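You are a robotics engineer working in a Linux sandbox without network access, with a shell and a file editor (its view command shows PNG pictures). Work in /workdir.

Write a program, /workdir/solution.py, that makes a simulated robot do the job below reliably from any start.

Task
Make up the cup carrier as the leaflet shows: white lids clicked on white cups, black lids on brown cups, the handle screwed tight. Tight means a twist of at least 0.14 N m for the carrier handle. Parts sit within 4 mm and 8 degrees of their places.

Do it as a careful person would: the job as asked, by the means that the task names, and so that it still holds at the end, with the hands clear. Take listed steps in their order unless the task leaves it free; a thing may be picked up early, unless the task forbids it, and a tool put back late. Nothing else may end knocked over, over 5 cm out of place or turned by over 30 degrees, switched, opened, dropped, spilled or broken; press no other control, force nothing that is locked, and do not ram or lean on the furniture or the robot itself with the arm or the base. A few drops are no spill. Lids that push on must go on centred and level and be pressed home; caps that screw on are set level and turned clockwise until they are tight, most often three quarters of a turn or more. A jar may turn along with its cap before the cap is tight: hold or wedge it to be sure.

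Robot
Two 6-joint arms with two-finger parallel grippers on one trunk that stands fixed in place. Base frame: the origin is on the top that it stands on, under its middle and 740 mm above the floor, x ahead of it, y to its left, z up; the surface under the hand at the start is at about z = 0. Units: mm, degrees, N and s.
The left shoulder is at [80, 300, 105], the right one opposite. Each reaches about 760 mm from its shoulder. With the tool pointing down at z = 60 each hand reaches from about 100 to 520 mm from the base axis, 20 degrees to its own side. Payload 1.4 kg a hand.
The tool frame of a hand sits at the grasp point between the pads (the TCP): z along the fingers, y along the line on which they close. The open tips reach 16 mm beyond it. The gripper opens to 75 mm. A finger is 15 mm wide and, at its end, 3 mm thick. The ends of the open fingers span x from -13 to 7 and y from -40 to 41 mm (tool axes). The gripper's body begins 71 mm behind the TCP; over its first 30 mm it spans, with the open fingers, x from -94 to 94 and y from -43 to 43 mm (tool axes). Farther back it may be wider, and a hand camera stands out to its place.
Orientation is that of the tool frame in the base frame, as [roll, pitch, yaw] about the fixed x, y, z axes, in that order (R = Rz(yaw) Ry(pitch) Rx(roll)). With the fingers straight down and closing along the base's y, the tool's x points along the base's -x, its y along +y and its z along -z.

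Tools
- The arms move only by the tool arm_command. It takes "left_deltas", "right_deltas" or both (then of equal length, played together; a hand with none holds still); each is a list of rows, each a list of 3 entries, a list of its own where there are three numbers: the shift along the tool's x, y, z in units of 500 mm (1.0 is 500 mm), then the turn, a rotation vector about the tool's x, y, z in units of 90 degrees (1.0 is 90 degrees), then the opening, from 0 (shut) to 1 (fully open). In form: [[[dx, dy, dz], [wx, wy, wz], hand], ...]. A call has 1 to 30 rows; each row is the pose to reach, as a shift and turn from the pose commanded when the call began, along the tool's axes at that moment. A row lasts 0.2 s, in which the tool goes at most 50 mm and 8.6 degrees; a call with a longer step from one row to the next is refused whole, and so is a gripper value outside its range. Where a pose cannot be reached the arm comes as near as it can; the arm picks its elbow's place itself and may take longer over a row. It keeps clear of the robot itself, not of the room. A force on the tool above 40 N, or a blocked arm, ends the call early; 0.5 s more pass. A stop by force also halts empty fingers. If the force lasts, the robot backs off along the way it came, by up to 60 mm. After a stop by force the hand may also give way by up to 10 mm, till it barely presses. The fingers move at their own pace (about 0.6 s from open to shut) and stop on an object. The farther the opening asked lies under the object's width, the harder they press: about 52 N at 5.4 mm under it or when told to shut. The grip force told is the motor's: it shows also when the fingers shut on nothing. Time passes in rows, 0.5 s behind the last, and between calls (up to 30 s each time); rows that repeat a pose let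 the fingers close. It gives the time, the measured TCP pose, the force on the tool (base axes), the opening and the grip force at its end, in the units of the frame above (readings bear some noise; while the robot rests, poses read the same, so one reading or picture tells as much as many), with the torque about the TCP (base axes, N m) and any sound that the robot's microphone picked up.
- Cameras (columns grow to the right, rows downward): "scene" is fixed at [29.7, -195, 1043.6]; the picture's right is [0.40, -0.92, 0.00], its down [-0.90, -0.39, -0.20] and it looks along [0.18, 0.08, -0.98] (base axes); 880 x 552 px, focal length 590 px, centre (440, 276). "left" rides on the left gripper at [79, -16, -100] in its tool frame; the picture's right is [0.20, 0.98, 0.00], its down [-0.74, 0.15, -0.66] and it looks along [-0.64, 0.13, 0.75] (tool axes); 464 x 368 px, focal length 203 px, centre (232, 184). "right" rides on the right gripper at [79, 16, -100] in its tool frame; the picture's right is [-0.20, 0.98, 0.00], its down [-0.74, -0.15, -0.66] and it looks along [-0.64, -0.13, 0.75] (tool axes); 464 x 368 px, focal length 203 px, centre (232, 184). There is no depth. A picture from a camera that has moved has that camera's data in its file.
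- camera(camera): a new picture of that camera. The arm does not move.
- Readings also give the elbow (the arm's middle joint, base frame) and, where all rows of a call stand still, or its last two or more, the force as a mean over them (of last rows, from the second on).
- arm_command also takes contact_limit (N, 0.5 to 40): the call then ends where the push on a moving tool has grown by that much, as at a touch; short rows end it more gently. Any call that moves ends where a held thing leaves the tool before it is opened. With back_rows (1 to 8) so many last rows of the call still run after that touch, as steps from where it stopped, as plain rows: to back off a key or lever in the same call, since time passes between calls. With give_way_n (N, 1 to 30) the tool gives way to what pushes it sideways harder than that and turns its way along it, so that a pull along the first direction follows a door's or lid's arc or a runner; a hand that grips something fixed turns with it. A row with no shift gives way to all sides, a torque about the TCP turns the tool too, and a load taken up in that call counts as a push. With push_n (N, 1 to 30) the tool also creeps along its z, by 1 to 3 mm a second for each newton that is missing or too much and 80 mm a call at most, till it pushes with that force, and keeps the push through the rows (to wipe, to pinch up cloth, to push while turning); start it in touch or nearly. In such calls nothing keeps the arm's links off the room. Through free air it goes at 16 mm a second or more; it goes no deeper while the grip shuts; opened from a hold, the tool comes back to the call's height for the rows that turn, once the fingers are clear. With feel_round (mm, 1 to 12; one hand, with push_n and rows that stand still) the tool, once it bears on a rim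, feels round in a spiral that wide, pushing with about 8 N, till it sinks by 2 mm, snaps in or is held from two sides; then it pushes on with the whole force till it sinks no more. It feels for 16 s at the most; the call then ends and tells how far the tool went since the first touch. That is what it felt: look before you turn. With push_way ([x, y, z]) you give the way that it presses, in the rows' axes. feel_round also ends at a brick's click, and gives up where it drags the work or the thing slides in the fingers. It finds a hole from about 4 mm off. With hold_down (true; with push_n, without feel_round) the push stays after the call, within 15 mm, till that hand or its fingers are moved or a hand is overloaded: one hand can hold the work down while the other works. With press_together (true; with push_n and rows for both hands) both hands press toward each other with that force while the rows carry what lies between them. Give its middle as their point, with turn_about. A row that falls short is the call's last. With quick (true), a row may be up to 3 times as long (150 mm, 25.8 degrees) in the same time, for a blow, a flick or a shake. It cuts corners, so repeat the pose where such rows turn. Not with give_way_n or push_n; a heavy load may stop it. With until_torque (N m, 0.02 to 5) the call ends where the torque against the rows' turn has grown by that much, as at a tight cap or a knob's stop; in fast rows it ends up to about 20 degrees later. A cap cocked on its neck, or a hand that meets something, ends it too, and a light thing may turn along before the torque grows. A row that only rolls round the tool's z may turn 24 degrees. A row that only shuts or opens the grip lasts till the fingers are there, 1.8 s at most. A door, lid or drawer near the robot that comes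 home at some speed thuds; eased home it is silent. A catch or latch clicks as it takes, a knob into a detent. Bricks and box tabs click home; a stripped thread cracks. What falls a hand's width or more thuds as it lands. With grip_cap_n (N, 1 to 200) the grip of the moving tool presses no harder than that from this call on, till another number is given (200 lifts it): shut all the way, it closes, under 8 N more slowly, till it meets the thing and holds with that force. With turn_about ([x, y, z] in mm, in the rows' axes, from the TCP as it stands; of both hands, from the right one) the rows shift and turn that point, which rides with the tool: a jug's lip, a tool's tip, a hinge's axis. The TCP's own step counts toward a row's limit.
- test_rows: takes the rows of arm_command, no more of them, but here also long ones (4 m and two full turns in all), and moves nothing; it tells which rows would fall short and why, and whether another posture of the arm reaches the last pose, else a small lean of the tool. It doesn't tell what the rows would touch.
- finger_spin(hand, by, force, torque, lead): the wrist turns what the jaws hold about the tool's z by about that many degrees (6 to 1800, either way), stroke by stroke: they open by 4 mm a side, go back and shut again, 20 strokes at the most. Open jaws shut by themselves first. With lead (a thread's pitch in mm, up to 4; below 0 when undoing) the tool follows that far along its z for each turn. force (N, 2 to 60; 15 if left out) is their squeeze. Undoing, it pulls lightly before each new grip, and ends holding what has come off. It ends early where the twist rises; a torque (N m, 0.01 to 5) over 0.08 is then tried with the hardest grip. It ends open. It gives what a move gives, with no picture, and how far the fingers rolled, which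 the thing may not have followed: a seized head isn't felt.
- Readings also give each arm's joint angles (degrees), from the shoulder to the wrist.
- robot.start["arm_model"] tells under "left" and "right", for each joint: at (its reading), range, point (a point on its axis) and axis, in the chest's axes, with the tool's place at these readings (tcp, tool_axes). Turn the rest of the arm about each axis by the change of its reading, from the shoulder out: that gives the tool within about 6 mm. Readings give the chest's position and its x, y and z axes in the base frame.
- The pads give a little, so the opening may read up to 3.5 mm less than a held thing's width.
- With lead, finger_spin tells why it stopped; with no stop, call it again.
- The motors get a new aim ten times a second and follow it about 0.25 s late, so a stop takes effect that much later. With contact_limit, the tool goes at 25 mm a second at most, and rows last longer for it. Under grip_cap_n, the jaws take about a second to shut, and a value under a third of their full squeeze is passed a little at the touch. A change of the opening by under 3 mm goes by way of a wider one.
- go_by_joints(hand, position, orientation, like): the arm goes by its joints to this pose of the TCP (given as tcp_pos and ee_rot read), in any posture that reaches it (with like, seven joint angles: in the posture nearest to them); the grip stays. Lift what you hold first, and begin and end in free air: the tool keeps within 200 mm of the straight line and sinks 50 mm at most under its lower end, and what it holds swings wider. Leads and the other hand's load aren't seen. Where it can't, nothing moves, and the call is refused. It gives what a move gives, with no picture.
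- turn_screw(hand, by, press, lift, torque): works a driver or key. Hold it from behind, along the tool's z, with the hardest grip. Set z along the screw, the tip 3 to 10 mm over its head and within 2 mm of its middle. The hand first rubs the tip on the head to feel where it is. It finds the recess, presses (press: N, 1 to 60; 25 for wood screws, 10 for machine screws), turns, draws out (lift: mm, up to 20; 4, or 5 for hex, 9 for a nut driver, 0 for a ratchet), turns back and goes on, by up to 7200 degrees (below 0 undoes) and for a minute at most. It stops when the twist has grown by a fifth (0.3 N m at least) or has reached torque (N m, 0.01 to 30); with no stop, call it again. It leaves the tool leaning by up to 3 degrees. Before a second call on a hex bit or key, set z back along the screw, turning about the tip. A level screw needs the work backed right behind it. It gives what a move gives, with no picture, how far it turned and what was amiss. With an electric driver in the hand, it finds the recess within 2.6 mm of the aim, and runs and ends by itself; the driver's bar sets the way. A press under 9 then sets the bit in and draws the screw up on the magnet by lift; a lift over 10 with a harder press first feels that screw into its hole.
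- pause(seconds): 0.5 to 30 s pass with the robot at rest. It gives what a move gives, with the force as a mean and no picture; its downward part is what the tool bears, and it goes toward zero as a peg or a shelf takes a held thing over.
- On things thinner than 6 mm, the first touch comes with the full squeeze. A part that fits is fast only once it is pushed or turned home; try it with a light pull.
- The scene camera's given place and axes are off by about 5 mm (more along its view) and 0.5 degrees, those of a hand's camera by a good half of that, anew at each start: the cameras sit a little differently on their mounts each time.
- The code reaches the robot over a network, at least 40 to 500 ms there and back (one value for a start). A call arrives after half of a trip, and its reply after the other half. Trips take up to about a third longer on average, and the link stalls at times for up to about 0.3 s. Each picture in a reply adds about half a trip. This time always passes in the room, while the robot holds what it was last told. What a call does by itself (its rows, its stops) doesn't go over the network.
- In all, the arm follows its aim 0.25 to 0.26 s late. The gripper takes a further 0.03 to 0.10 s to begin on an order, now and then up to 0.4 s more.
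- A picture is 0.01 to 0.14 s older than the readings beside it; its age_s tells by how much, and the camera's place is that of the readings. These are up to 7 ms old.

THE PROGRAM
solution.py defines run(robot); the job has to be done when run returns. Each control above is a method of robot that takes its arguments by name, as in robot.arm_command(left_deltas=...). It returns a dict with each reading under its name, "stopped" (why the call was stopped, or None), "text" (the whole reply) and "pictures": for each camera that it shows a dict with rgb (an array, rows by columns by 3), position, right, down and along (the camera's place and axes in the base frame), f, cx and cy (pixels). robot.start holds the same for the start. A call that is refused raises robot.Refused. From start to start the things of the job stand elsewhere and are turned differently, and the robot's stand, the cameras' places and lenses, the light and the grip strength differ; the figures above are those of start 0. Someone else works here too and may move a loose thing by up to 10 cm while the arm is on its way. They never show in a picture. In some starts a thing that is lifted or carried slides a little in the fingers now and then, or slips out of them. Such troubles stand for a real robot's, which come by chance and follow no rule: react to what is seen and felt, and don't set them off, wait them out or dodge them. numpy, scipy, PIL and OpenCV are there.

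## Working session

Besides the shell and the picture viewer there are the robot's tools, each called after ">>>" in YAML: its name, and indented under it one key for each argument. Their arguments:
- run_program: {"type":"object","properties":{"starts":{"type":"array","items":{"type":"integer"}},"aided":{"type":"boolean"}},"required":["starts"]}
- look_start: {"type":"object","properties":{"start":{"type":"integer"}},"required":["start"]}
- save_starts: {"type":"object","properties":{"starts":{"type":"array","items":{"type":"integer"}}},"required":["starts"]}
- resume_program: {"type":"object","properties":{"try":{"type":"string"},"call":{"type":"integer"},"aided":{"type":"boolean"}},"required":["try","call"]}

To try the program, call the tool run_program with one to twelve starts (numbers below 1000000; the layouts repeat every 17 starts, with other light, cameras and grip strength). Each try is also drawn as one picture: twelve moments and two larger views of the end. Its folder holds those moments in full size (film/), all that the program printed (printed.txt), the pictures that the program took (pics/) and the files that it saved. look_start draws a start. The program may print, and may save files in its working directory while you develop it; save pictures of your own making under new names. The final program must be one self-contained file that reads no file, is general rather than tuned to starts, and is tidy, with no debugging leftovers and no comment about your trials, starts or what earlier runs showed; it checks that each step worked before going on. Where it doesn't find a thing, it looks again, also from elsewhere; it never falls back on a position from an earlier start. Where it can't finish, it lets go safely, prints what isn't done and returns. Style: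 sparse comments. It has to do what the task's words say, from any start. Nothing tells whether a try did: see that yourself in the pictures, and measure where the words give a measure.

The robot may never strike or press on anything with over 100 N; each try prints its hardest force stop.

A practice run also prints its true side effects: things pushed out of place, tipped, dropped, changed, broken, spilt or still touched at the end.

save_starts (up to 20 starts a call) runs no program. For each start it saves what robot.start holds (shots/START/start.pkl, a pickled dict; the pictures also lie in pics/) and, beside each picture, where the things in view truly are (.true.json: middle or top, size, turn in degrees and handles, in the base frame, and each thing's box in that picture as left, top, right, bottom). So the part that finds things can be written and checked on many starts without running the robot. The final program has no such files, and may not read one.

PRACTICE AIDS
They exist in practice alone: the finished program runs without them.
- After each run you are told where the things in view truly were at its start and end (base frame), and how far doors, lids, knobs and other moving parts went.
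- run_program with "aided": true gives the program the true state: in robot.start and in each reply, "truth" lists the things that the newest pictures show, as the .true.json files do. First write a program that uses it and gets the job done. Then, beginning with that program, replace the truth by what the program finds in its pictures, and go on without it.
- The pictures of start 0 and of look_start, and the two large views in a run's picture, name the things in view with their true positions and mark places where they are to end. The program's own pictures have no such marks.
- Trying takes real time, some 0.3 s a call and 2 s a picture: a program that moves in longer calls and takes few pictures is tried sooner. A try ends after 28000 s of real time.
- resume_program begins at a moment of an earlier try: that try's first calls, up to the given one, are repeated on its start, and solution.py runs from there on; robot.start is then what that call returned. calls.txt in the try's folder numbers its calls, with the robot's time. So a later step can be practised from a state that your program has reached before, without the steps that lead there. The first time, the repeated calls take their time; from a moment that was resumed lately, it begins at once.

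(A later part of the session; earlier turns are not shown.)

```bash
cd /workdir && ls && wc -l src/* && cat src/a_geom.py
```

```text
dev.py
old
pics
runs
shots
solution.py
src
start0
tmp
  195 src/a_geom.py
   94 src/b_body.py
  146 src/c_view.py
  145 src/d_world.py
  285 src/e_scene.py
  198 src/f_arm.py
   21 src/y_dev.py
   33 src/z_dev.py
 1117 total
"""Makes up the cup carrier: cups into their rings, lids clicked on, the handle screwed tight."""
import itertools

import cv2
import numpy as np
from scipy import linalg, ndimage
from scipy.spatial import ConvexHull
from scipy.spatial.transform import Rotation

UP = np.array([0.0, 0.0, 1.0])


# ---------------------------------------------------------------- geometry

def rot(axis, degrees):
    a = np.radians(degrees)
    k = "xyz".index(axis)
    i, j = (k + 1) % 3, (k + 2) % 3
    R = np.zeros(np.shape(a) + (3, 3))
    R[..., k, k] = 1
    R[..., i, i] = R[..., j, j] = np.cos(a)
    R[..., j, i] = np.sin(a)
    R[..., i, j] = -np.sin(a)
    return R


def turned(vector):
    return cv2.Rodrigues(np.radians(np.asarray(vector, float)))[0]


def turn_of(R):
    return Rotation.from_matrix(R[:3, :3]).as_rotvec(degrees=True)


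def pose(R=np.eye(3), p=(0, 0, 0)):
    T = np.zeros(np.broadcast_shapes(np.shape(R)[:-2], np.shape(p)[:-1]) + (4, 4))
    T[..., :3, :3], T[..., :3, 3], T[..., 3, 3] = R, p, 1
    return T


def inv(T):
    return pose(T[:3, :3].T, -T[:3, :3].T @ T[:3, 3])


def apply(T, points):
    return np.asarray(points, float) @ T[:3, :3].T + T[:3, 3]


def shifted(T, by):
    return pose(T[..., :3, :3], T[..., :3, 3] + by)


def about(point, R):
    return pose(R, point - R @ point)


def blend(A, B, t):
    R = A[:3, :3] @ turned(t * turn_of(A[:3, :3].T @ B[:3, :3]))
    return pose(R, A[:3, 3] + t * (B[:3, 3] - A[:3, 3]))


def norm(v):
    return np.linalg.norm(v, axis=-1)


def unit(v):
    v = np.asarray(v, float)
    return v / np.maximum(norm(v), 1e-9)[..., None]


def wrap(degrees, period=360.0):
    return (degrees + period / 2) % period - period / 2


def heading(v):
    return np.degrees(np.arctan2(v[1], v[0]))


def angle_between(a, b):
    return np.degrees(np.arccos(np.clip(unit(a) @ unit(b), -1, 1)))


def aligning(a, b):
    """The least rotation that takes direction a to direction b."""
    axis = np.cross(a, b)
    if norm(axis) < 1e-6:
        axis = np.cross(a, [0.6, 0.8, 0.01])
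    return turned(unit(axis) * angle_between(a, b))


def circle(radius, z=0.0, n=48):
    a = np.arange(n) * 2 * np.pi / n
    return np.c_[radius * np.cos(a), radius * np.sin(a), np.full(n, float(z))]


def lathe(*profile):
    return np.vstack([circle(radius, z) for radius, z in profile])


def box(x, y, z):
    return np.array(list(itertools.product(x, y, z)), float)


def twists(R, pivot):
    """Motion of space per mm of shift along, and per degree of turn about, axes R at a pivot."""
    turn = np.radians(R)
    return np.block([[R, np.cross(pivot, turn.T).T], [np.zeros((3, 3)), turn]])


# ---------------------------------------------------------------- kinematics

SHOULDER = np.array([20.0, 0.0, 105.0])
UPPER_ARM = np.array([0.0, 0.0, 264.0])
FOREARM = np.array([-60.0, 0.0, 245.0])
WRIST = np.array([0.0, 0.0, 74.0])
TOOL = np.array([44.0, 0.0, 166.3])
JOINT_AXES = "zyyyxz"
MID_POSTURE = np.array([0.0, 15.0, 95.0, 60.0, 0.0, 0.0])


class Chain:
    """One arm's six joints, counted alike for both sides, and what is known of its errors.

    The state holds a shift and turn for each link and for the camera, then each joint's
    error of scale, then each joint's passing error.
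    """

    def __init__(self, side, model):
        s = 1.0 if side == "right" else -1.0
        self.signs = np.array([s, 1, 1, 1, s, s])
        self.foot = np.array([*model["point"][0][:2], 0.0])
        ends = np.array([self.angles(end) for end in np.array(model["range"]).T])
        self.low, self.high = ends.min(0), ends.max(0)
        self.low[2] = 26.0
        self.ideal = pose(p=np.array([self.foot, SHOULDER, UPPER_ARM, FOREARM, WRIST, 0 * UP, [78.8, 16.4 * s, -100]]))
        self.ideal[6, :3, :3] = rot("z", 90 + 11.72 * s) @ rot("x", -41.08)
        self.slop = np.array([0.17, 0.1, 0.1, 0.15, 0.1, 0.1])
        links = np.tile([1.5, 1.5, 1.5, 0.7, 0.7, 0.7], (6, 1))
        links[range(6), [3 + "xyz".index(a) for a in JOINT_AXES]] = [1, 1.5, 1.5, 2.5, 2, 2.5]
        self.spread = np.r_[links.ravel(), [2.5] * 3, [0.3] * 3, [0.007] * 6, self.slop]
        self.set(np.zeros(len(self.spread)))

    def set(self, state, change=0.0):
        self.state = state + change
        errors = self.state[:42].reshape(7, 6)
        self.links = self.ideal @ pose([turned(e[3:]) for e in errors], errors[:, :3])

    def angles(self, reading):
        return (np.delete(np.asarray(reading, float), 2) - [0, 0, 0, 0, 90, 0]) * self.signs

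    def frames(self, q, true=True):
        """The frame after each joint, then the tool's: as they truly lie, or as the robot reads them."""
        q = np.asarray(q, float)
        if true:
            q = q + self.state[42:48] * (q - MID_POSTURE) + self.state[48:]
        T, out = np.eye(4), []
        for k, axis in enumerate(JOINT_AXES):
            T = T @ (self.links if true else self.ideal)[k] @ pose(rot(axis, q[..., k]))
            out.append(T)
        return out + [T @ pose(p=TOOL)]

    def tool(self, q, true=True):
        return self.frames(q, true)[-1]

    def sway(self, q, camera):
        """Motion of the tool, or of its camera, for each entry of the state."""
        frames = self.frames(q)
        joints = [before @ link for before, link in zip([np.eye(4)] + frames[:5] + frames[6:], self.links)]
        blocks = [twists(T[:3, :3], T[:3, 3]) for T in joints]
        axes = np.array([b[:, 3 + "xyz".index(a)] for b, a in zip(blocks, JOINT_AXES)]).T
        return np.hstack(blocks[:6] + [blocks[6] * camera, axes * (q - MID_POSTURE), axes])

    def solve(self, T, true=True):
        """Joint readings for tool poses; those out of reach get a negative slack."""
        if true:
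            q = self.solve(T, False)
            for _ in range(3):
                q = self.solve(self.tool(q, False) @ np.linalg.inv(self.tool(q)) @ T, False)
            return q
        w = T[..., :3, 3] - T[..., :3, :3] @ TOOL - self.foot
        yaw = np.degrees(np.arctan2(w[..., 1], w[..., 0]))
        M = rot("z", -yaw) @ T[..., :3, :3]
        pitch = np.arctan2(M[..., 0, 2], M[..., 2, 2])
        x = norm(w[..., :2]) - SHOULDER[0] - WRIST[2] * np.sin(pitch)
        z = w[..., 2] - SHOULDER[2] - WRIST[2] * np.cos(pitch)
        a, b = norm(UPPER_ARM), norm(FOREARM)
        bend = np.arccos(np.clip((x * x + z * z - a * a - b * b) / (2 * a * b), -1, 1))
        shoulder = np.arctan2(x, z) - np.arctan2(b * np.sin(bend), a + b * np.cos(bend))
        elbow = bend - np.arctan2(FOREARM[0], FOREARM[2])
        rest = [shoulder, elbow, pitch - shoulder - elbow, -np.arcsin(np.clip(M[..., 1, 2], -1, 1)),
                np.arctan2(M[..., 1, 0], M[..., 1, 1])]
        return wrap(np.stack([yaw, *np.degrees(rest)], -1))

    def slack(self, q):
        return np.minimum(q - self.low, self.high - q).min(-1)
```

```bash
cd /workdir && cat src/b_body.py src/c_view.py
```

```text
# ---------------------------------------------------------------- shapes

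COMPASS = unit(np.vstack([circle(1, z, 12) for z in (-1, 0, 1)]))


class Solid:
    """A convex piece of a thing."""

    def __init__(self, points, colour=None):
        self.points, self.colour = np.asarray(points, float), colour
        self.middle = (self.points.min(0) + self.points.max(0)) / 2
        self.radius = norm(self.points - self.middle).max()
        faces = ConvexHull(self.points[::4] if len(self.points) > 90 else self.points).equations[:, :3]
        self.normals = unit(np.unique(np.vstack([faces, COMPASS]).round(2), axis=0))
        self.offsets = (self.points @ self.normals.T).max(0)

    def distance(self, p):
        return (p @ self.normals.T - self.offsets).max(-1)

    def blocks(self, eye, points, margin):
        """Which of the lines from the eye to these points pass through it."""
        start = self.normals @ eye - self.offsets - margin
        rate = (points - eye) @ self.normals.T
        t = -start / np.where(np.abs(rate) < 1e-9, 1e-9, rate)
        return np.where(rate < 0, t, 0).max(1) < np.where(rate >= 0, t, 1).min(1)


class Shape:
    """Solids, painted rings (middle, radius, side, colour) and the point by which it is spotted."""

    def __init__(self, name, solids, middle, rings=(), noise=0.5):
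        self.name, self.solids, self.rings, self.noise = name, solids, rings, noise
        self.middle = np.array(middle, float)
        self.points = np.vstack([s.points for s in solids])

    def distance(self, p):
        return np.min([s.distance(p) for s in self.solids], axis=0)


CARRIER_TOP = 34.0
CARRIER_FLOOR = 6.0
STUD_TOP = 48.0
CUP_HEIGHT = 57.0
BAR_HEIGHT = 100.0
WELLS = [(np.array([41.0 * x, 41.0 * y, 0.0]), "white" if x == y else "tan") for x in (1, -1) for y in (1, -1)]

CARRIER = Shape("carrier", [Solid(box((-82, 82), (-82, 82), (0, CARRIER_TOP)), "thing"),
                            Solid(lathe((2.5, CARRIER_TOP), (2.5, STUD_TOP)))], (0, 0, CARRIER_TOP),
                [(at + 34.4 * UP, radius, side, colour) for at, colour in WELLS
                 for radius, side in ((31.5, 1), (25.5, -1))], noise=0.2)
CUP = Shape("cup", [Solid(lathe((19, 0), (25.5, 55)), "paper"),
                    Solid(lathe((26.3, 54.5), (27, 55.7), (26.3, CUP_HEIGHT)), "paper")], (0, 0, 32))
WHITE_LID, BLACK_LID = (Shape("lid", [Solid(lathe((30.5, 0), (30, 6)), colour),
                                      Solid(lathe((25, 6), (22.5, 17)), colour)], (0, 0, 7))
                        for colour in ("white", "black"))
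HANDLE = Shape("handle", [Solid(lathe((9, -28), (10, -27), (10, 27), (9, 28))[:, ::-1] + BAR_HEIGHT * UP, "brown"),
                          Solid(lathe((4.5, 10), (4.5, 92)), "steel"),
                          Solid(lathe((6.5, 0), (6.5, 10)), "steel")], BAR_HEIGHT * UP)
BLOCK = Shape("block", [Solid(box((-28, 28), (-28, 28), (0, 18)), "brown"), Solid(lathe((2, 18), (2, 26)))], (0, 0, 10))
LEAFLET = Shape("leaflet", [Solid(np.vstack([box((-210, 210), (0, 193), [0]), box((-210, 210), [154], [265])]))],
                (0, 90, 100))
MAST = Shape("mast", [Solid(lathe((52, 0), (52, 50), (40, 110))),
                      Solid(np.vstack([circle(26, 80), circle(26, 545) - [163, 0, 0]])),
                      Solid(box((-190, -70), (-62, 62), (540, 705)))], (0, 0, 0))
ARM_FOOT = Shape("foot", [Solid(box((-38, 38), (-102, 102), (0, 20))), Solid(lathe((45, 0), (55, 140)))], (0, 0, 0))
WALL = Shape("wall", [Solid(box((-1500, 1500), (0, 300), (0, 1500)))], (0, 0, 0))

FINGER_TIP = np.array([(5.5, 0, 16), (5.5, 3, 16), (-5, 0, 16), (-5, 3, 16),
                       (6.5, 0, -14), (6.5, 8, -14), (-30, 0, -14), (-30, 8, -14)], float)
FINGER_ROOT = np.vstack([FINGER_TIP[4:], box([7], (0, 23), (-50, -68)), box([-95], (0, 23), (-50, -68))])
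PALM = np.vstack([box((-92, 7), (-43, 43), (-61, -71)), box((-92, 7), (-43, 43), [-110])])
FINGER_BALLS = np.array([(x, y, z, r) for xs, y, z, r in (
    ((-2.5, 3.5), 1.5, 13.5, 2.5), ((-11, -4, 3.5), 2.2, 4, 3), ((-21, -9, 2.5), 3.2, -8, 4),
    ((-32, -16, 1), 5.5, -22, 6), ((-50, -34, -18, -2), 8.5, -38, 9),
    ((-85, -65, -45, -25, -5), 12, -57, 12)) for x in xs], float)
PALM_BALLS = np.array([(x, y, -76, 15) for x in (-80, -56, -32, -8) for y in (-28, 0, 28)]
                      + [(-44, 0, z, 31) for z in (-110, -140, -168)] + [(-82, 0, -92, 16)], float)
CAMERA_BALLS = np.array([(79, 16, -102, 19), (50, 12, -104, 8), (25, 9, -105, 8), (0, 6, -107, 8)], float)
LINK_BALLS = {
    3: np.array([(-52, 0, 74, 32), (-78, 0, 74, 32), (-35, 0, 35, 28), (0, 0, 0, 42)], float),
    2: np.array([(-60, 0, z, 36) for z in range(10, 240, 45)] + [(0, 0, 0, 45)], float),
    1: np.array([(0, 0, z, 36) for z in range(60, 260, 45)], float)}


def both_fingers(part, opening):
    one = part + np.eye(part.shape[1])[1] * opening / 2
    return [one, one * (1 - 2 * np.eye(part.shape[1])[1])]


def moved(T, balls):
    centres = balls[:, :3] @ np.swapaxes(T[..., :3, :3], -1, -2) + T[..., None, :3, 3]
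    return np.concatenate([centres, np.broadcast_to(balls[:, 3:], centres.shape[:-1] + (1,))], -1)


# ---------------------------------------------------------------- pictures

def ramp(x, start, end):
    return np.clip((x - start) / (end - start), 0, 1)


def sample(image, uv):
    flat = np.asarray(uv, np.float32).reshape(-1, 2)
    padded = np.vstack([flat, np.zeros((1024 - len(flat) % 1024, 2), np.float32)]).reshape(-1, 1024, 2)
    values = cv2.remap(image, padded, None, cv2.INTER_LINEAR, borderMode=cv2.BORDER_REPLICATE)
    return values.reshape(-1, *image.shape[2:])[:len(flat)].reshape(uv.shape[:-1] + image.shape[2:])


def table_colour(rgb):
    """The commonest green of a picture, or None if it shows too little of the table."""
    logs = np.log(rgb + 6)
    green = (2 * logs[..., 1] - logs[..., 0] - logs[..., 2] > 0.26) & (rgb[..., 1] > 45) \
        & (rgb[..., 1] > rgb[..., 0]) & (rgb[..., 1] > rgb[..., 2])
    return np.median(rgb[green], axis=0) if green.mean() > 0.04 else None


def colour_maps(rgb, table):
    """How much each pixel looks like each material, with the table as the white balance."""
    logs = np.log(rgb + 6) - np.log(table + 6)
    red, blue = logs[..., 0] - logs[..., 1], logs[..., 2] - logs[..., 1]
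    light = rgb[..., 1] / table[1]
    green = ramp(np.hypot(red, blue), 0.17, 0.09) * ramp(light, 0.15, 0.3)
    brown = ramp(red - blue, 0.17, 0.32) * (1 - green)
    grey = (1 - green) * (1 - brown)
    maps = {"table": green, "thing": 1 - green, "brown": brown, "white": grey * ramp(light, 0.35, 0.55),
            "black": (1 - green) * (1 - 0.7 * brown) * ramp(light, 0.6, 0.35),
            "tan": brown * ramp(light, 0.4, 0.65), "wood": brown * ramp(light, 0.8, 0.55),
            "paper": (1 - green) * ramp(light, 0.25, 0.5), "steel": np.full_like(green, 0.6)}
    return {name: m.astype(np.float32) for name, m in maps.items()}


class View:
    def __init__(self, picture, last_table):
        raw = np.asarray(picture["rgb"], np.float32)
        self.rgb = cv2.GaussianBlur(raw, (0, 0), 0.6)
        self.linear = cv2.GaussianBlur((raw / 255) ** 2.2, (0, 0), 0.6)
        self.f = picture["f"]
        self.centre = np.array([picture["cx"], picture["cy"]]) - 0.5
        self.size = np.array(raw.shape[1::-1])
        axes = np.array([picture["right"], picture["down"], picture["along"]], float).T
        self.given = pose(Rotation.from_matrix(axes).as_matrix(), picture["position"])
        self.pose = self.given
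        self.table = table_colour(self.rgb)
        if self.table is None:
            self.table = last_table
        self.maps = colour_maps(self.rgb, self.table)
        self.clear = np.ones(raw.shape[:2], np.float32)

    def pixels(self, in_camera):
        return self.centre + self.f * in_camera[..., :2] / np.maximum(in_camera[..., 2:], 1.0)

    def project(self, points):
        return self.pixels(apply(inv(self.pose), points))

    def on_plane(self, uv, z):
        rays = np.concatenate([(uv - self.centre) / self.f, np.ones_like(uv[..., :1])], -1) @ self.pose[:3, :3].T
        return self.pose[:3, 3] + rays * (z - self.pose[2, 3]) / np.minimum(rays[..., 2:], -1e-3)

    def slopes(self, points, normals):
        """How points move along these normals in the picture for a small motion of space."""
        p = apply(inv(self.pose), points)
        along = np.c_[normals, -(normals * p[:, :2]).sum(1) / p[:, 2]] * self.f / p[:, 2:] @ self.pose[:3, :3].T
        return np.c_[along, np.cross(points, along)]

    def shows(self, uv):
        inside = ((uv > 2) & (uv < self.size - 3)).all(-1)
        return inside & (sample(self.clear, uv) > 0.5)

    def paint(self, image, points, value):
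        """Fills the patch that the hull of these points covers."""
        p = apply(inv(self.pose), points)
        ahead, behind = p[p[:, 2] > 15], p[p[:, 2] <= 15]
        if len(ahead) and len(behind):
            a, b = ahead[:, None], behind[None]
            ahead = np.vstack([ahead, (a + (b - a) * (a[..., 2:] - 15) / (a - b)[..., 2:]).reshape(-1, 3)])
        if len(ahead):
            cv2.fillConvexPoly(image, cv2.convexHull(self.pixels(ahead).round().astype(np.int32)), value)

    def outline(self, shape, T):
        """Points of a shape (in its own frame) on the edges that it shows, their outward normals, their colours."""
        to_camera = inv(self.pose) @ T
        solids = [s for s in shape.solids if s.colour and apply(to_camera, s.points)[:, 2].min() > 10]
        corners = [self.pixels(apply(to_camera, s.points)) for s in solids]
        hulls = [cv2.convexHull(uv.astype(np.float32), returnPoints=False)[:, 0] for uv in corners]
        sides = [uv[np.roll(h, -1)] - uv[h] for uv, h in zip(corners, hulls)]
        outward = [unit(d[:, ::-1] * [1, -1]) for d in sides]
        parts = [(np.zeros((0, 3)), np.zeros((0, 2)), np.full(0, ""))]
        for k, (solid, hull) in enumerate(zip(solids, hulls)):
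            run = np.r_[0, np.cumsum(norm(sides[k]))]
            at = np.arange(1, run[-1], max(2.0, run[-1] / 130))
            i = np.searchsorted(run, at) - 1
            share = ((at - run[i]) / (run[i + 1] - run[i]))[:, None]
            points = solid.points[hull[i]] * (1 - share) + solid.points[np.roll(hull, -1)[i]] * share
            uv = self.pixels(apply(to_camera, points))
            free = np.ones(len(uv), bool)
            for j in set(range(len(solids))) - {k}:
                free &= (uv @ outward[j].T - (corners[j][hulls[j]] * outward[j]).sum(1)).max(1) > 0
            parts.append((points[free], outward[k][i][free], np.full(free.sum(), solid.colour)))
        for middle, radius, side, colour in shape.rings:
            points = circle(radius) + middle
            p = apply(to_camera, points)
            if p[:, 2].min() > 10:
                uv = self.pixels(p)
                along = unit(np.roll(uv, -1, 0) - np.roll(uv, 1, 0))
                parts.append((points, side * along[:, ::-1] * [-1, 1], np.full(len(uv), colour)))
        return [np.concatenate(column) for column in zip(*parts)]

    def match(self, uv, normals, colours, reach):
        """The shift in the picture at which an outline fits best, and how well (0 to 1)."""
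        gap = np.clip(np.ptp(uv, axis=0).max() / 30, 1.5, 2.5)
        steps = np.arange(-int(reach / gap), int(reach / gap) + 1) * gap
        shifts = np.stack(np.meshgrid(steps, steps), -1).reshape(-1, 1, 2)
        scores = []
        for colour in set(colours) - {"steel"}:
            k = np.flatnonzero(colours == colour)[::1 + len(uv) // 120]
            inner, outer = (sample(self.maps[colour], uv[k] + d * normals[k] + shifts) for d in (-gap, gap))
            scores.append(np.where(self.shows(uv[k] + shifts), inner * (1 - outer), 0.25))
        if not scores:
            return np.zeros(2), 0.0
        scores = np.hstack(scores).mean(1)
        best = np.argmax(scores - 0.08 * norm(shifts[:, 0]) / max(reach, 1))
        return shifts[best, 0], scores[best]

    def edges(self, uv, normals, colour, reach):
        """Offsets along the normals at which a patch of this colour ends, and how distinct each is."""
        steps = np.arange(-reach - 2, reach + 2.1, 0.5)
        line = uv[:, None] + steps[:, None] * normals[:, None]
        rgb, inner = sample(self.linear, line), sample(self.maps[colour], line)
        slope = norm(rgb[:, 2:] - rgb[:, :-2])[:, 2:-2]
        mid = slope[:, 1:-1]
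        contrast = mid / (norm(rgb[:, 4:-4]) + 0.02)
        fit = (0.1 + inner[:, 1:-7]) * (1.25 - inner[:, 7:-1])
        peak = (mid >= slope[:, :-2]) & (mid > slope[:, 2:])
        strength = peak * fit * contrast / (contrast + 0.15)
        best = np.argmax(strength * np.exp(-0.5 * (steps[4:-4] / reach) ** 2), axis=1)
        rows = np.arange(len(uv))
        before, at, after = (slope[rows, best + k] for k in range(3))
        fine = np.clip(0.5 * (after - before) / np.maximum(2 * at - before - after, 1e-6), -1, 1)
        return steps[4:-4][best] + 0.5 * fine, strength[rows, best]
```

```bash
cd /workdir && cat src/d_world.py src/e_scene.py
```

```text
# ---------------------------------------------------------------- where things are

FAR_OFF = (40, 40, 0.15, 0.15, 0.15, 25)
NUDGED = (2.5, 2.5, 0.15, 0.15, 0.15, 4)
RIGID = (0, 0, 0, 0, 0, 0)


class Thing:
    """A pose with its uncertainty, in the room or relative to what holds it."""

    def __init__(self, shape, local, parent=None):
        self.shape, self.state, self.parent = shape, local, parent
        self.span = None
        self.votes = {"white": 0.0, "tan": 0.0}
        self.verdict = "hidden"

    @property
    def pose(self):
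        return self.state if self.parent is None else self.parent.pose @ self.state

    @property
    def at(self):
        return self.pose[:3, 3]

    @property
    def middle(self):
        return apply(self.pose, self.shape.middle)

    @property
    def lean(self):
        return angle_between(self.pose[:3, 2], UP)

    @property
    def colour(self):
        return max(self.votes, key=self.votes.get) if self.shape is CUP else self.shape.solids[0].colour

    def pivot(self, state):
        return np.zeros(3) if self.parent and not isinstance(self.parent, Thing) else state[:3, 3]

    def set(self, state, change):
        self.state = shifted(about(self.pivot(state), turned(change[3:])) @ state, change[:3])

    def sway(self):
        frame = np.eye(4) if self.parent is None else self.parent.pose
        own = [(self.span, twists(frame[:3, :3], apply(frame, self.pivot(self.state))))]
        return own if self.parent is None else own + self.parent.sway()


class Belief:
    """A Kalman filter over the arms' errors, the cameras and the things together."""

    def __init__(self):
        self.nodes = []
        self.cov = np.zeros((0, 0))

    def add(self, node, spread):
        node.span = slice(len(self.cov), len(self.cov) + len(spread))
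        self.cov = linalg.block_diag(self.cov, np.diag(np.square(spread)))
        self.nodes.append(node)
        return node

    def loosen(self, node, spread, keep=1.0):
        k = np.arange(node.span.start, node.span.stop)[-len(spread):]
        self.cov[k] *= keep
        self.cov[:, k] *= keep
        self.cov[k, k] += np.square(spread)

    def fit(self, view, thing, visible, reach, least=0.55, bound=30.0):
        """Fits a thing's outline to a picture and, if that agrees with the belief, takes it in."""
        before = {node: node.state for node in self.nodes}
        change = np.zeros(len(self.cov))
        quality = surprise = 0.0
        for step, width in enumerate((reach, 6, 4, 3, 2, 2)):
            points, normals, colours = visible()
            if len(points) < 12:
                quality = 0.0
                break
            world = apply(thing.pose, points)
            uv = view.project(world)
            if step == 0:
                shift, _ = view.match(uv, normals, colours, width)
                offsets, weights = normals @ shift, np.full(len(uv), 0.1)
            else:
                offsets, strength = np.zeros((2, len(uv)))
                for colour in set(colours):
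                    k = colours == colour
                    offsets[k], strength[k] = view.edges(uv[k], normals[k], colour, width)
                weights = ramp(strength, 0.08, 0.35)
                quality = np.mean(ramp(strength, 0.08, 0.25) * (np.abs(offsets) < 1.0))
            rows = view.slopes(world, normals)
            relative = self.relative(view, thing)
            spread = self.cov @ relative.T
            prior = linalg.block_diag(relative @ spread, 0.25 ** 2)
            aim = offsets + rows @ relative @ change
            rows = np.c_[rows, np.ones(len(rows))]
            weights = weights / (thing.shape.noise ** 2 * max(1.0, len(uv) / 30))
            miss = offsets * (step > 0)
            for scale in (1.0, 0.5, 0.25):
                weighted = rows.T * weights / (1 + (miss / (scale * width)) ** 2) ** 2
                gain = np.linalg.solve(np.eye(7) + weighted @ rows @ prior, weighted)
                miss = aim - rows @ prior @ gain @ aim
            pull = (gain @ aim)[:6]
            change, surprise = spread @ pull, pull @ prior[:6, :6] @ pull
            self.update(before, change, view)
        note("    fit", thing.shape.name, len(points), quality, surprise) if VERBOSE else None  # dev
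        if quality < least or surprise > bound:
            self.update(before, 0 * change, view)
            return False
        self.cov -= spread @ (gain @ rows)[:6, :6] @ spread.T
        self.cov = (self.cov + self.cov.T) / 2
        return True

    def update(self, before, change, view):
        for node, state in before.items():
            if node.state is not state or change[node.span].any():
                node.set(state, change[node.span])
        view.pose = view.eye.pose

    def relative(self, view, thing):
        out = np.zeros((6, len(self.cov)))
        for sign, parts in ((1, thing.sway()), (-1, view.eye.sway())):
            for span, block in parts:
                out[:, span] += sign * block
        return out

    def doubt(self, view, thing):
        """How far off, in pixels, the thing may be from where it is expected."""
        rows = view.slopes(np.array([thing.middle] * 2), np.eye(2)) @ self.relative(view, thing)
        return np.sqrt(max(np.linalg.eigvalsh(rows @ self.cov @ rows.T)[-1], 0))


class HandEye:
    """A hand's camera at one posture."""

    def __init__(self, chain, q):
        self.chain, self.q = chain, q

    @property
    def pose(self):
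        return self.chain.tool(self.q) @ self.chain.links[6]

    def sway(self):
        return [(self.chain.span, self.chain.sway(self.q, True))]


WANTED = {CARRIER: 1, CUP: 4, WHITE_LID: 2, BLACK_LID: 2, HANDLE: 1, BLOCK: 1}
# For a patch of each colour: the shapes it may be, the leans at which they rest, and the headings to try.
GUESSES = {
    "black": [(BLACK_LID, 0, [0]), (BLACK_LID, 180, [0])],
    "white": [(WHITE_LID, 0, [0]), (WHITE_LID, 180, [0]), (CUP, 0, [0]), (CUP, 180, [0]), (CUP, 82, range(0, 360, 20))],
    "brown": [(CUP, 0, [0]), (CUP, 180, [0]), (CUP, 82, range(0, 360, 20)), (BLOCK, 0, range(0, 90, 15)),
              (HANDLE, 0, range(0, 180, 12)), (HANDLE, 88, range(0, 360, 12))]}


def resting(shape, lean, yaw):
    R = rot("z", yaw) @ rot("x", lean)
    return pose(R, -(shape.points @ R[2]).min() * UP)


def search(view, probes, spots, yaws):
    """The level pose at which probes (points, colour) best meet their colours, and how well."""
    def scores(xy, yaw):
        total = 1.0
        for points, colour in probes:
            uv = view.project(points @ rot("z", yaw).T + np.c_[xy, 0 * xy[:, 0]][:, None])
            shown = view.shows(uv)
            total = total * (sample(view.maps[colour], uv) * shown).sum(1) / (shown.sum(1) * 0.8 + len(points) * 0.2)
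        return total ** (1 / len(probes))

    for step in (4.0, 1.5, 0.0):
        table = np.array([scores(spots, yaw) for yaw in yaws])
        i, j = np.unravel_index(table.argmax(), table.shape)
        best = pose(rot("z", yaws[i]), [*spots[j], 0])
        spots = spots[j] + step * np.mgrid[-4:5, -4:5].reshape(2, -1).T
        yaws = yaws[i] + step / 2 * np.arange(-3, 4)
    return best, table.max()


def grid(step):
    return np.mgrid[-100:900:step, -800:800:step].reshape(2, -1).T.astype(float)


class World:
    def __init__(self, robot):
        self.robot = robot
        self.belief = Belief()
        self.arms = {side: Arm(self, side) for side in ("left", "right")}
        self.fixed = [Thing(MAST, pose())] + [Thing(ARM_FOOT, pose(p=a.chain.foot)) for a in self.arms.values()]
        self.things = []
        self.table = None
        self.greens = dict.fromkeys(("scene", "left", "right"), np.array([115, 140, 115], np.float32))
        given = View(robot.start["pictures"].get("scene") or robot.camera(camera="scene")["pictures"]["scene"],
                     self.greens["scene"]).given
        self.scene_eye = self.belief.add(Thing(None, given), (5, 5, 8, 0.5, 0.5, 0.5))

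    def all(self, shape):
        return [t for t in self.things if t.shape is shape]

    def add(self, shape, T, spread=FAR_OFF):
        self.things.append(self.belief.add(Thing(shape, T), spread))
        return self.things[-1]

    def put(self, thing, T, parent, spread):
        thing.state, thing.parent = (T if parent is None else inv(parent.pose) @ T), parent
        self.belief.loosen(thing, spread, keep=0.0)

    def inside_table(self, xy):
        """Distance from the table's edge, positive on it."""
        return -(xy @ self.table.equations[:, :2].T + self.table.equations[:, 2]).max(-1)

    def picture(self, camera):
        view = View(self.robot.camera(camera=camera)["pictures"][camera], self.greens[camera])
        self.greens[camera] = view.table
        own = self.arms.get(camera)
        view.eye = HandEye(own.chain, own.q + own.play) if own else self.scene_eye
        view.pose = view.eye.pose
        for arm in self.arms.values():
            if arm is own:
                for part in both_fingers(FINGER_TIP, arm.gap) + both_fingers(FINGER_ROOT, arm.gap) + [PALM]:
                    view.paint(view.clear, apply(arm.pose, part), 0)
            else:
                for ball in np.vstack(arm.balls(arm.q, arm.gap)[:3]):
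                    view.paint(view.clear, ball[:3] + (ball[3] + 12) * COMPASS, 0)
        view.clear = cv2.erode(view.clear, np.ones((7, 7), np.uint8))
        return view

    def visible(self, view, thing):
        """The part of a thing's outline that nothing hides, and its share of the whole."""
        T = thing.pose
        points, normals, colours = view.outline(thing.shape, T)
        world, eye = apply(T, points), view.pose[:3, 3]
        shown = view.shows(view.project(world))
        rays = unit(world - eye)
        for other in self.things + self.fixed:
            if other is thing or not shown.any():
                continue
            back = inv(other.pose)
            touching = other is thing.parent or other.parent is thing
            for solid in other.shape.solids:
                to_middle = apply(other.pose, solid.middle) - eye
                near = shown & (norm(np.cross(rays, to_middle)) < solid.radius + 3)
                if near.any():
                    shown[near] = ~solid.blocks(apply(back, eye), apply(back, world[near] - 2 * rays[near]),
                                                0.8 if touching else 2.0)
        return points[shown], normals[shown], colours[shown], shown.sum() / max(len(shown), 1)

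    def look(self, camera, first=(), only=False):
        view = self.picture(camera)
        self.take_in(view, first, only)
        return view

    def take_in(self, view, first=(), only=False):
        """Fits the known things to a picture; each gets a verdict: seen, hidden, missed or gone."""
        rest = sorted(self.things, key=lambda t: (t.shape is not CARRIER, norm(t.middle - view.pose[:3, 3])))
        for thing in dict.fromkeys(list(first) + ([] if only else rest)):
            thing.verdict = self.refit(view, thing)
        draw(self, view)  # dev

    def refit(self, view, thing):
        points, _, _, share = self.visible(view, thing)
        if share < (0.15 if thing.shape is CARRIER else 0.3) or len(points) < 20:
            return "hidden"
        cov = self.belief.cov.copy()
        for spread, least in ((RIGID, 0.55), (NUDGED, 0.7), ((10, 10, 0, 0, 0, 8), 0.8)):
            self.belief.loosen(thing, spread)
            reach = np.clip(3 * self.belief.doubt(view, thing), 1, 40)
            if self.belief.fit(view, thing, lambda: self.visible(view, thing)[:3], reach, least):
                if thing.shape is CUP:
                    self.read_colour(view, thing)
                return "seen"
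            self.belief.cov = cov.copy()
            if thing.parent is not None or share < 0.5:
                break
        inner = view.project(apply(thing.pose, 0.7 * thing.shape.middle + 0.3 * points))
        bare = sample(view.maps["table"], inner) * view.shows(inner)
        return "hidden" if share < 0.5 else "gone" if bare.mean() > 0.7 else "missed"

    def read_colour(self, view, cup):
        eye = apply(inv(cup.pose), view.pose[:3, 3])
        wall = lathe((21.5, 22), (23, 35), (24, 44))
        facing = (unit(unit(wall * [1, 1, 0]) - 0.15 * UP) * unit(eye - wall)).sum(1) > 0.25
        uv = view.project(apply(cup.pose, wall[facing]))
        if cup.parent is None and len(uv):
            brown = sample(view.maps["brown"], uv)[view.shows(uv)]
            weight = view.f / norm(eye) / len(wall)
            cup.votes["tan"] += weight * brown.sum()
            cup.votes["white"] += weight * (1 - brown).sum()

    def find_room(self, view):
        """Finds the table's outline, the leaflet and the wall behind it."""
        green = cv2.morphologyEx((view.maps["table"] > 0.7).astype(np.uint8), cv2.MORPH_OPEN, np.ones((9, 9), np.uint8))
        spots = view.on_plane(np.argwhere(green[::3, ::3])[:, ::-1] * 3.0, 0)[:, :2]
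        self.table = ConvexHull(spots[norm(spots) < 1300])
        sheet = np.array([[1, 0, 0], [0, 0.5, 0.866]])
        across = np.linspace(-200, 200, 17)
        probes = [
            (np.array([(x, s) for x in across for s in (7, 285)] + [(x, s) for x in (-203, 203) for s in (40, 80, 130)])
             @ sheet, "white"),
            (np.array([(x, -12, 0) for x in across] + [(x, y, 0) for x in (-225, 225) for y in (0, 8, 16)]), "table"),
            (np.array([(-155, 193), (-185, 178), (-135, 168), (-175, 212), (-120, 210), (50, 45), (20, 52), (80, 55),
                       (151, 65), (151, 100), (151, 30), (115, 65), (188, 65)]) @ sheet, "brown")]
        spots = grid(12)
        T, score = search(view, probes, spots[(self.inside_table(spots) > 60) & (np.abs(spots[:, 1]) < 400)
                                              & (spots[:, 0] > 200)], np.arange(-180.0, 1, 5))
        note("leaflet", apply(T, [0, 96.5, 0]), heading(T[:, 0]), score)  # dev
        if score < 0.5:
            return False
        self.fixed += [Thing(LEAFLET, T), Thing(WALL, T @ pose(p=(0, 190, 0)))]
        return True

    def find_carrier(self, view):
        rings = [np.vstack([circle(28.5, CARRIER_TOP, 12) + at for at, c in WELLS if c == colour])
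                 for colour in ("white", "tan")]
        deck = np.array([(x, y, CARRIER_TOP) for x in (-76, -41, 0, 41, 76) for y in (-76, -41, 0, 41, 76)
                         if abs(x) != abs(y) or abs(x) == 76])
        old = self.all(CARRIER)
        loaded = any(t.parent in old for t in self.things)
        probes = [(deck, "brown"), (deck[np.abs(deck).max(1) == 76] * [1.2, 1.2, 1], "table"), (rings[0], "white")]
        spots = grid(7)
        uv = view.project(np.c_[spots, np.full(len(spots), CARRIER_TOP)])
        spots = spots[(sample(cv2.blur(view.maps["brown"], (41, 41)), uv) > 0.25) & (self.inside_table(spots) > 60)
                      & ((uv > 0) & (uv < view.size)).all(1)]
        if not len(spots):
            return False
        T, score = search(view, probes + [(rings[1], "tan")] * (not loaded), spots, np.arange(0.0, 180, 7.5))
        note("carrier", T[:3, 3], heading(T[:, 0]), score)  # dev
        if score < 0.5:
            return False
        carrier = old[0] if old else self.add(CARRIER, T)
        before, cov = carrier.state, self.belief.cov.copy()
        self.put(carrier, T if T[:3, 0] @ before[:3, 0] > 0 else T @ pose(rot("z", 180)), None, FAR_OFF)
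        if self.belief.fit(view, carrier, lambda: self.visible(view, carrier)[:3], 6):
            return True
        carrier.state, self.belief.cov = before, cov
        if not old:
            self.things.remove(carrier)
        return False

    def patches(self, view):
        """Middles and colours of patches over the table that no known thing explains."""
        free = view.clear.copy()
        for thing in self.things + self.fixed:
            for solid in thing.shape.solids:
                view.paint(free, apply(thing.pose, solid.points[::1 + len(solid.points) // 48]), 0)
        free = cv2.erode(free, np.ones((5, 5), np.uint8))
        spots = view.on_plane(np.mgrid[:view.size[0], :view.size[1]].T.astype(float), 20)
        depth = apply(inv(view.pose), spots)[..., 2]
        patch = (view.maps["thing"] * free > 0.5) & (depth < 3.2 * view.f)
        patch[patch] = self.inside_table(spots[patch][:, :2]) > 10
        width = ndimage.distance_transform_edt(np.pad(patch, 1))[1:-1, 1:-1]
        width *= width * depth / view.f > 6
        for _ in range(16):
            y, x = np.unravel_index(width.argmax(), width.shape)
            radius = width[y, x]
            if radius < 2.5:
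                return
            cv2.circle(width, (int(x), int(y)), int(max(1.6 * radius, 22 * view.f / depth[y, x])), 0, -1)
            ring = [x, y] + circle(0.7 * radius, n=12)[:, :2]
            yield np.array([x, y], float), [c for c in GUESSES if sample(view.maps[c], ring).mean() > 0.25]

    def support(self, view, thing, play):
        """How well a picture bears out a thing within so many mm, and how much that picture counts."""
        points, normals, colours, share = self.visible(view, thing)
        steel = colours == "steel"
        if share < 0.4 or (~steel).sum() < 14:
            return 0.0, 0.0
        uv = view.project(apply(thing.pose, points))
        shift, score = view.match(uv, normals, colours, max(2, play * view.f / norm(thing.middle - view.pose[:3, 3])))
        if steel.sum() > 8:
            strength = view.edges(uv[steel] + shift, normals[steel], "steel", 3)[1]
            score *= 0.6 + 0.4 * ramp(strength, 0.08, 0.2).mean()
        if thing.shape is CUP and apply(inv(thing.pose), view.pose[:3, 3])[2] > 100:
            mouth = view.project(apply(thing.pose, circle(15, CUP_HEIGHT, 8))) + shift
            score *= 1 - 0.5 * sample(view.maps["brown"], mouth).mean()
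        return score, share * np.sqrt(len(uv))

    def discover(self, views, play=10):
        """Adds the things that these pictures show and that are not yet known."""
        for view in views:
            view.pose = view.eye.pose
        for least in (0.75, 0.55):
            for view in views:
                for uv, colours in self.patches(view) if self.lacking() else ():
                    rated = [(self.overall(views, guess, play), guess) for guess in self.guesses(view, uv, colours)]
                    score, best = max(rated, key=lambda r: r[0], default=(0, None))
                    if rated: note("  guess", uv, [(g.shape.name, int(g.lean), round(float(s), 2)) for s, g in rated], best.middle)  # dev
                    if score > least and best.shape in self.lacking():
                        loose = best.shape is HANDLE and best.lean > 45
                        self.add(best.shape, best.pose, (8, 8, 8, 7, 7, 8) if loose else (6, 6, 0.15, 0.15, 0.15, 10))

    def lacking(self):
        return [shape for shape, count in WANTED.items() if len(self.all(shape)) < count]

    def overall(self, views, thing, play):
        scores, weights = np.array([self.support(view, thing, play) for view in views]).T
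        return (scores @ weights + 0.5) / (weights.sum() + 1) - 0.05 * (thing.lean > 45)

    def guesses(self, view, uv, colours):
        """For each way of resting, the thing that best explains a patch."""
        best = {}
        for shape, lean, yaws in (guess for colour in colours for guess in GUESSES[colour]):
            tries = []
            for yaw in yaws:
                T, at = resting(shape, lean, yaw), uv
                for play in (16, 5):
                    middle = apply(T, shape.middle)
                    T = shifted(T, view.on_plane(at, middle[2]) - middle)
                    points, normals, kinds = view.outline(shape, T)
                    if len(points) < 12 or view.pose[2, 3] < middle[2] + 30:
                        break
                    shift, score = view.match(view.project(apply(T, points)), normals, kinds,
                                              min(16, play * view.f / norm(T[:3, 3] - view.pose[:3, 3])))
                    at = at + shift
                    if score < 0.35:
                        break
                else:
                    middle = apply(T, shape.middle)
                    tries.append((score, shifted(T, view.on_plane(at, middle[2]) - middle)))
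            things = [Thing(shape, T) for _, T in sorted(tries, key=lambda t: -t[0])[:6 if shape is HANDLE else 1]]
            things = [t for t in things if self.has_room(t)]
            if things:
                best[shape, lean] = max(things, key=lambda t: self.support(view, t, 2)[0])
        return list(best.values())

    def has_room(self, thing):
        return self.inside_table(thing.middle[:2]) > 10 and all(
            other.shape.distance(apply(inv(other.pose), thing.middle)) > (8 if thing.shape is HANDLE or other.shape is HANDLE else 15)
            for other in self.things + self.fixed if other.shape is not WALL)
```

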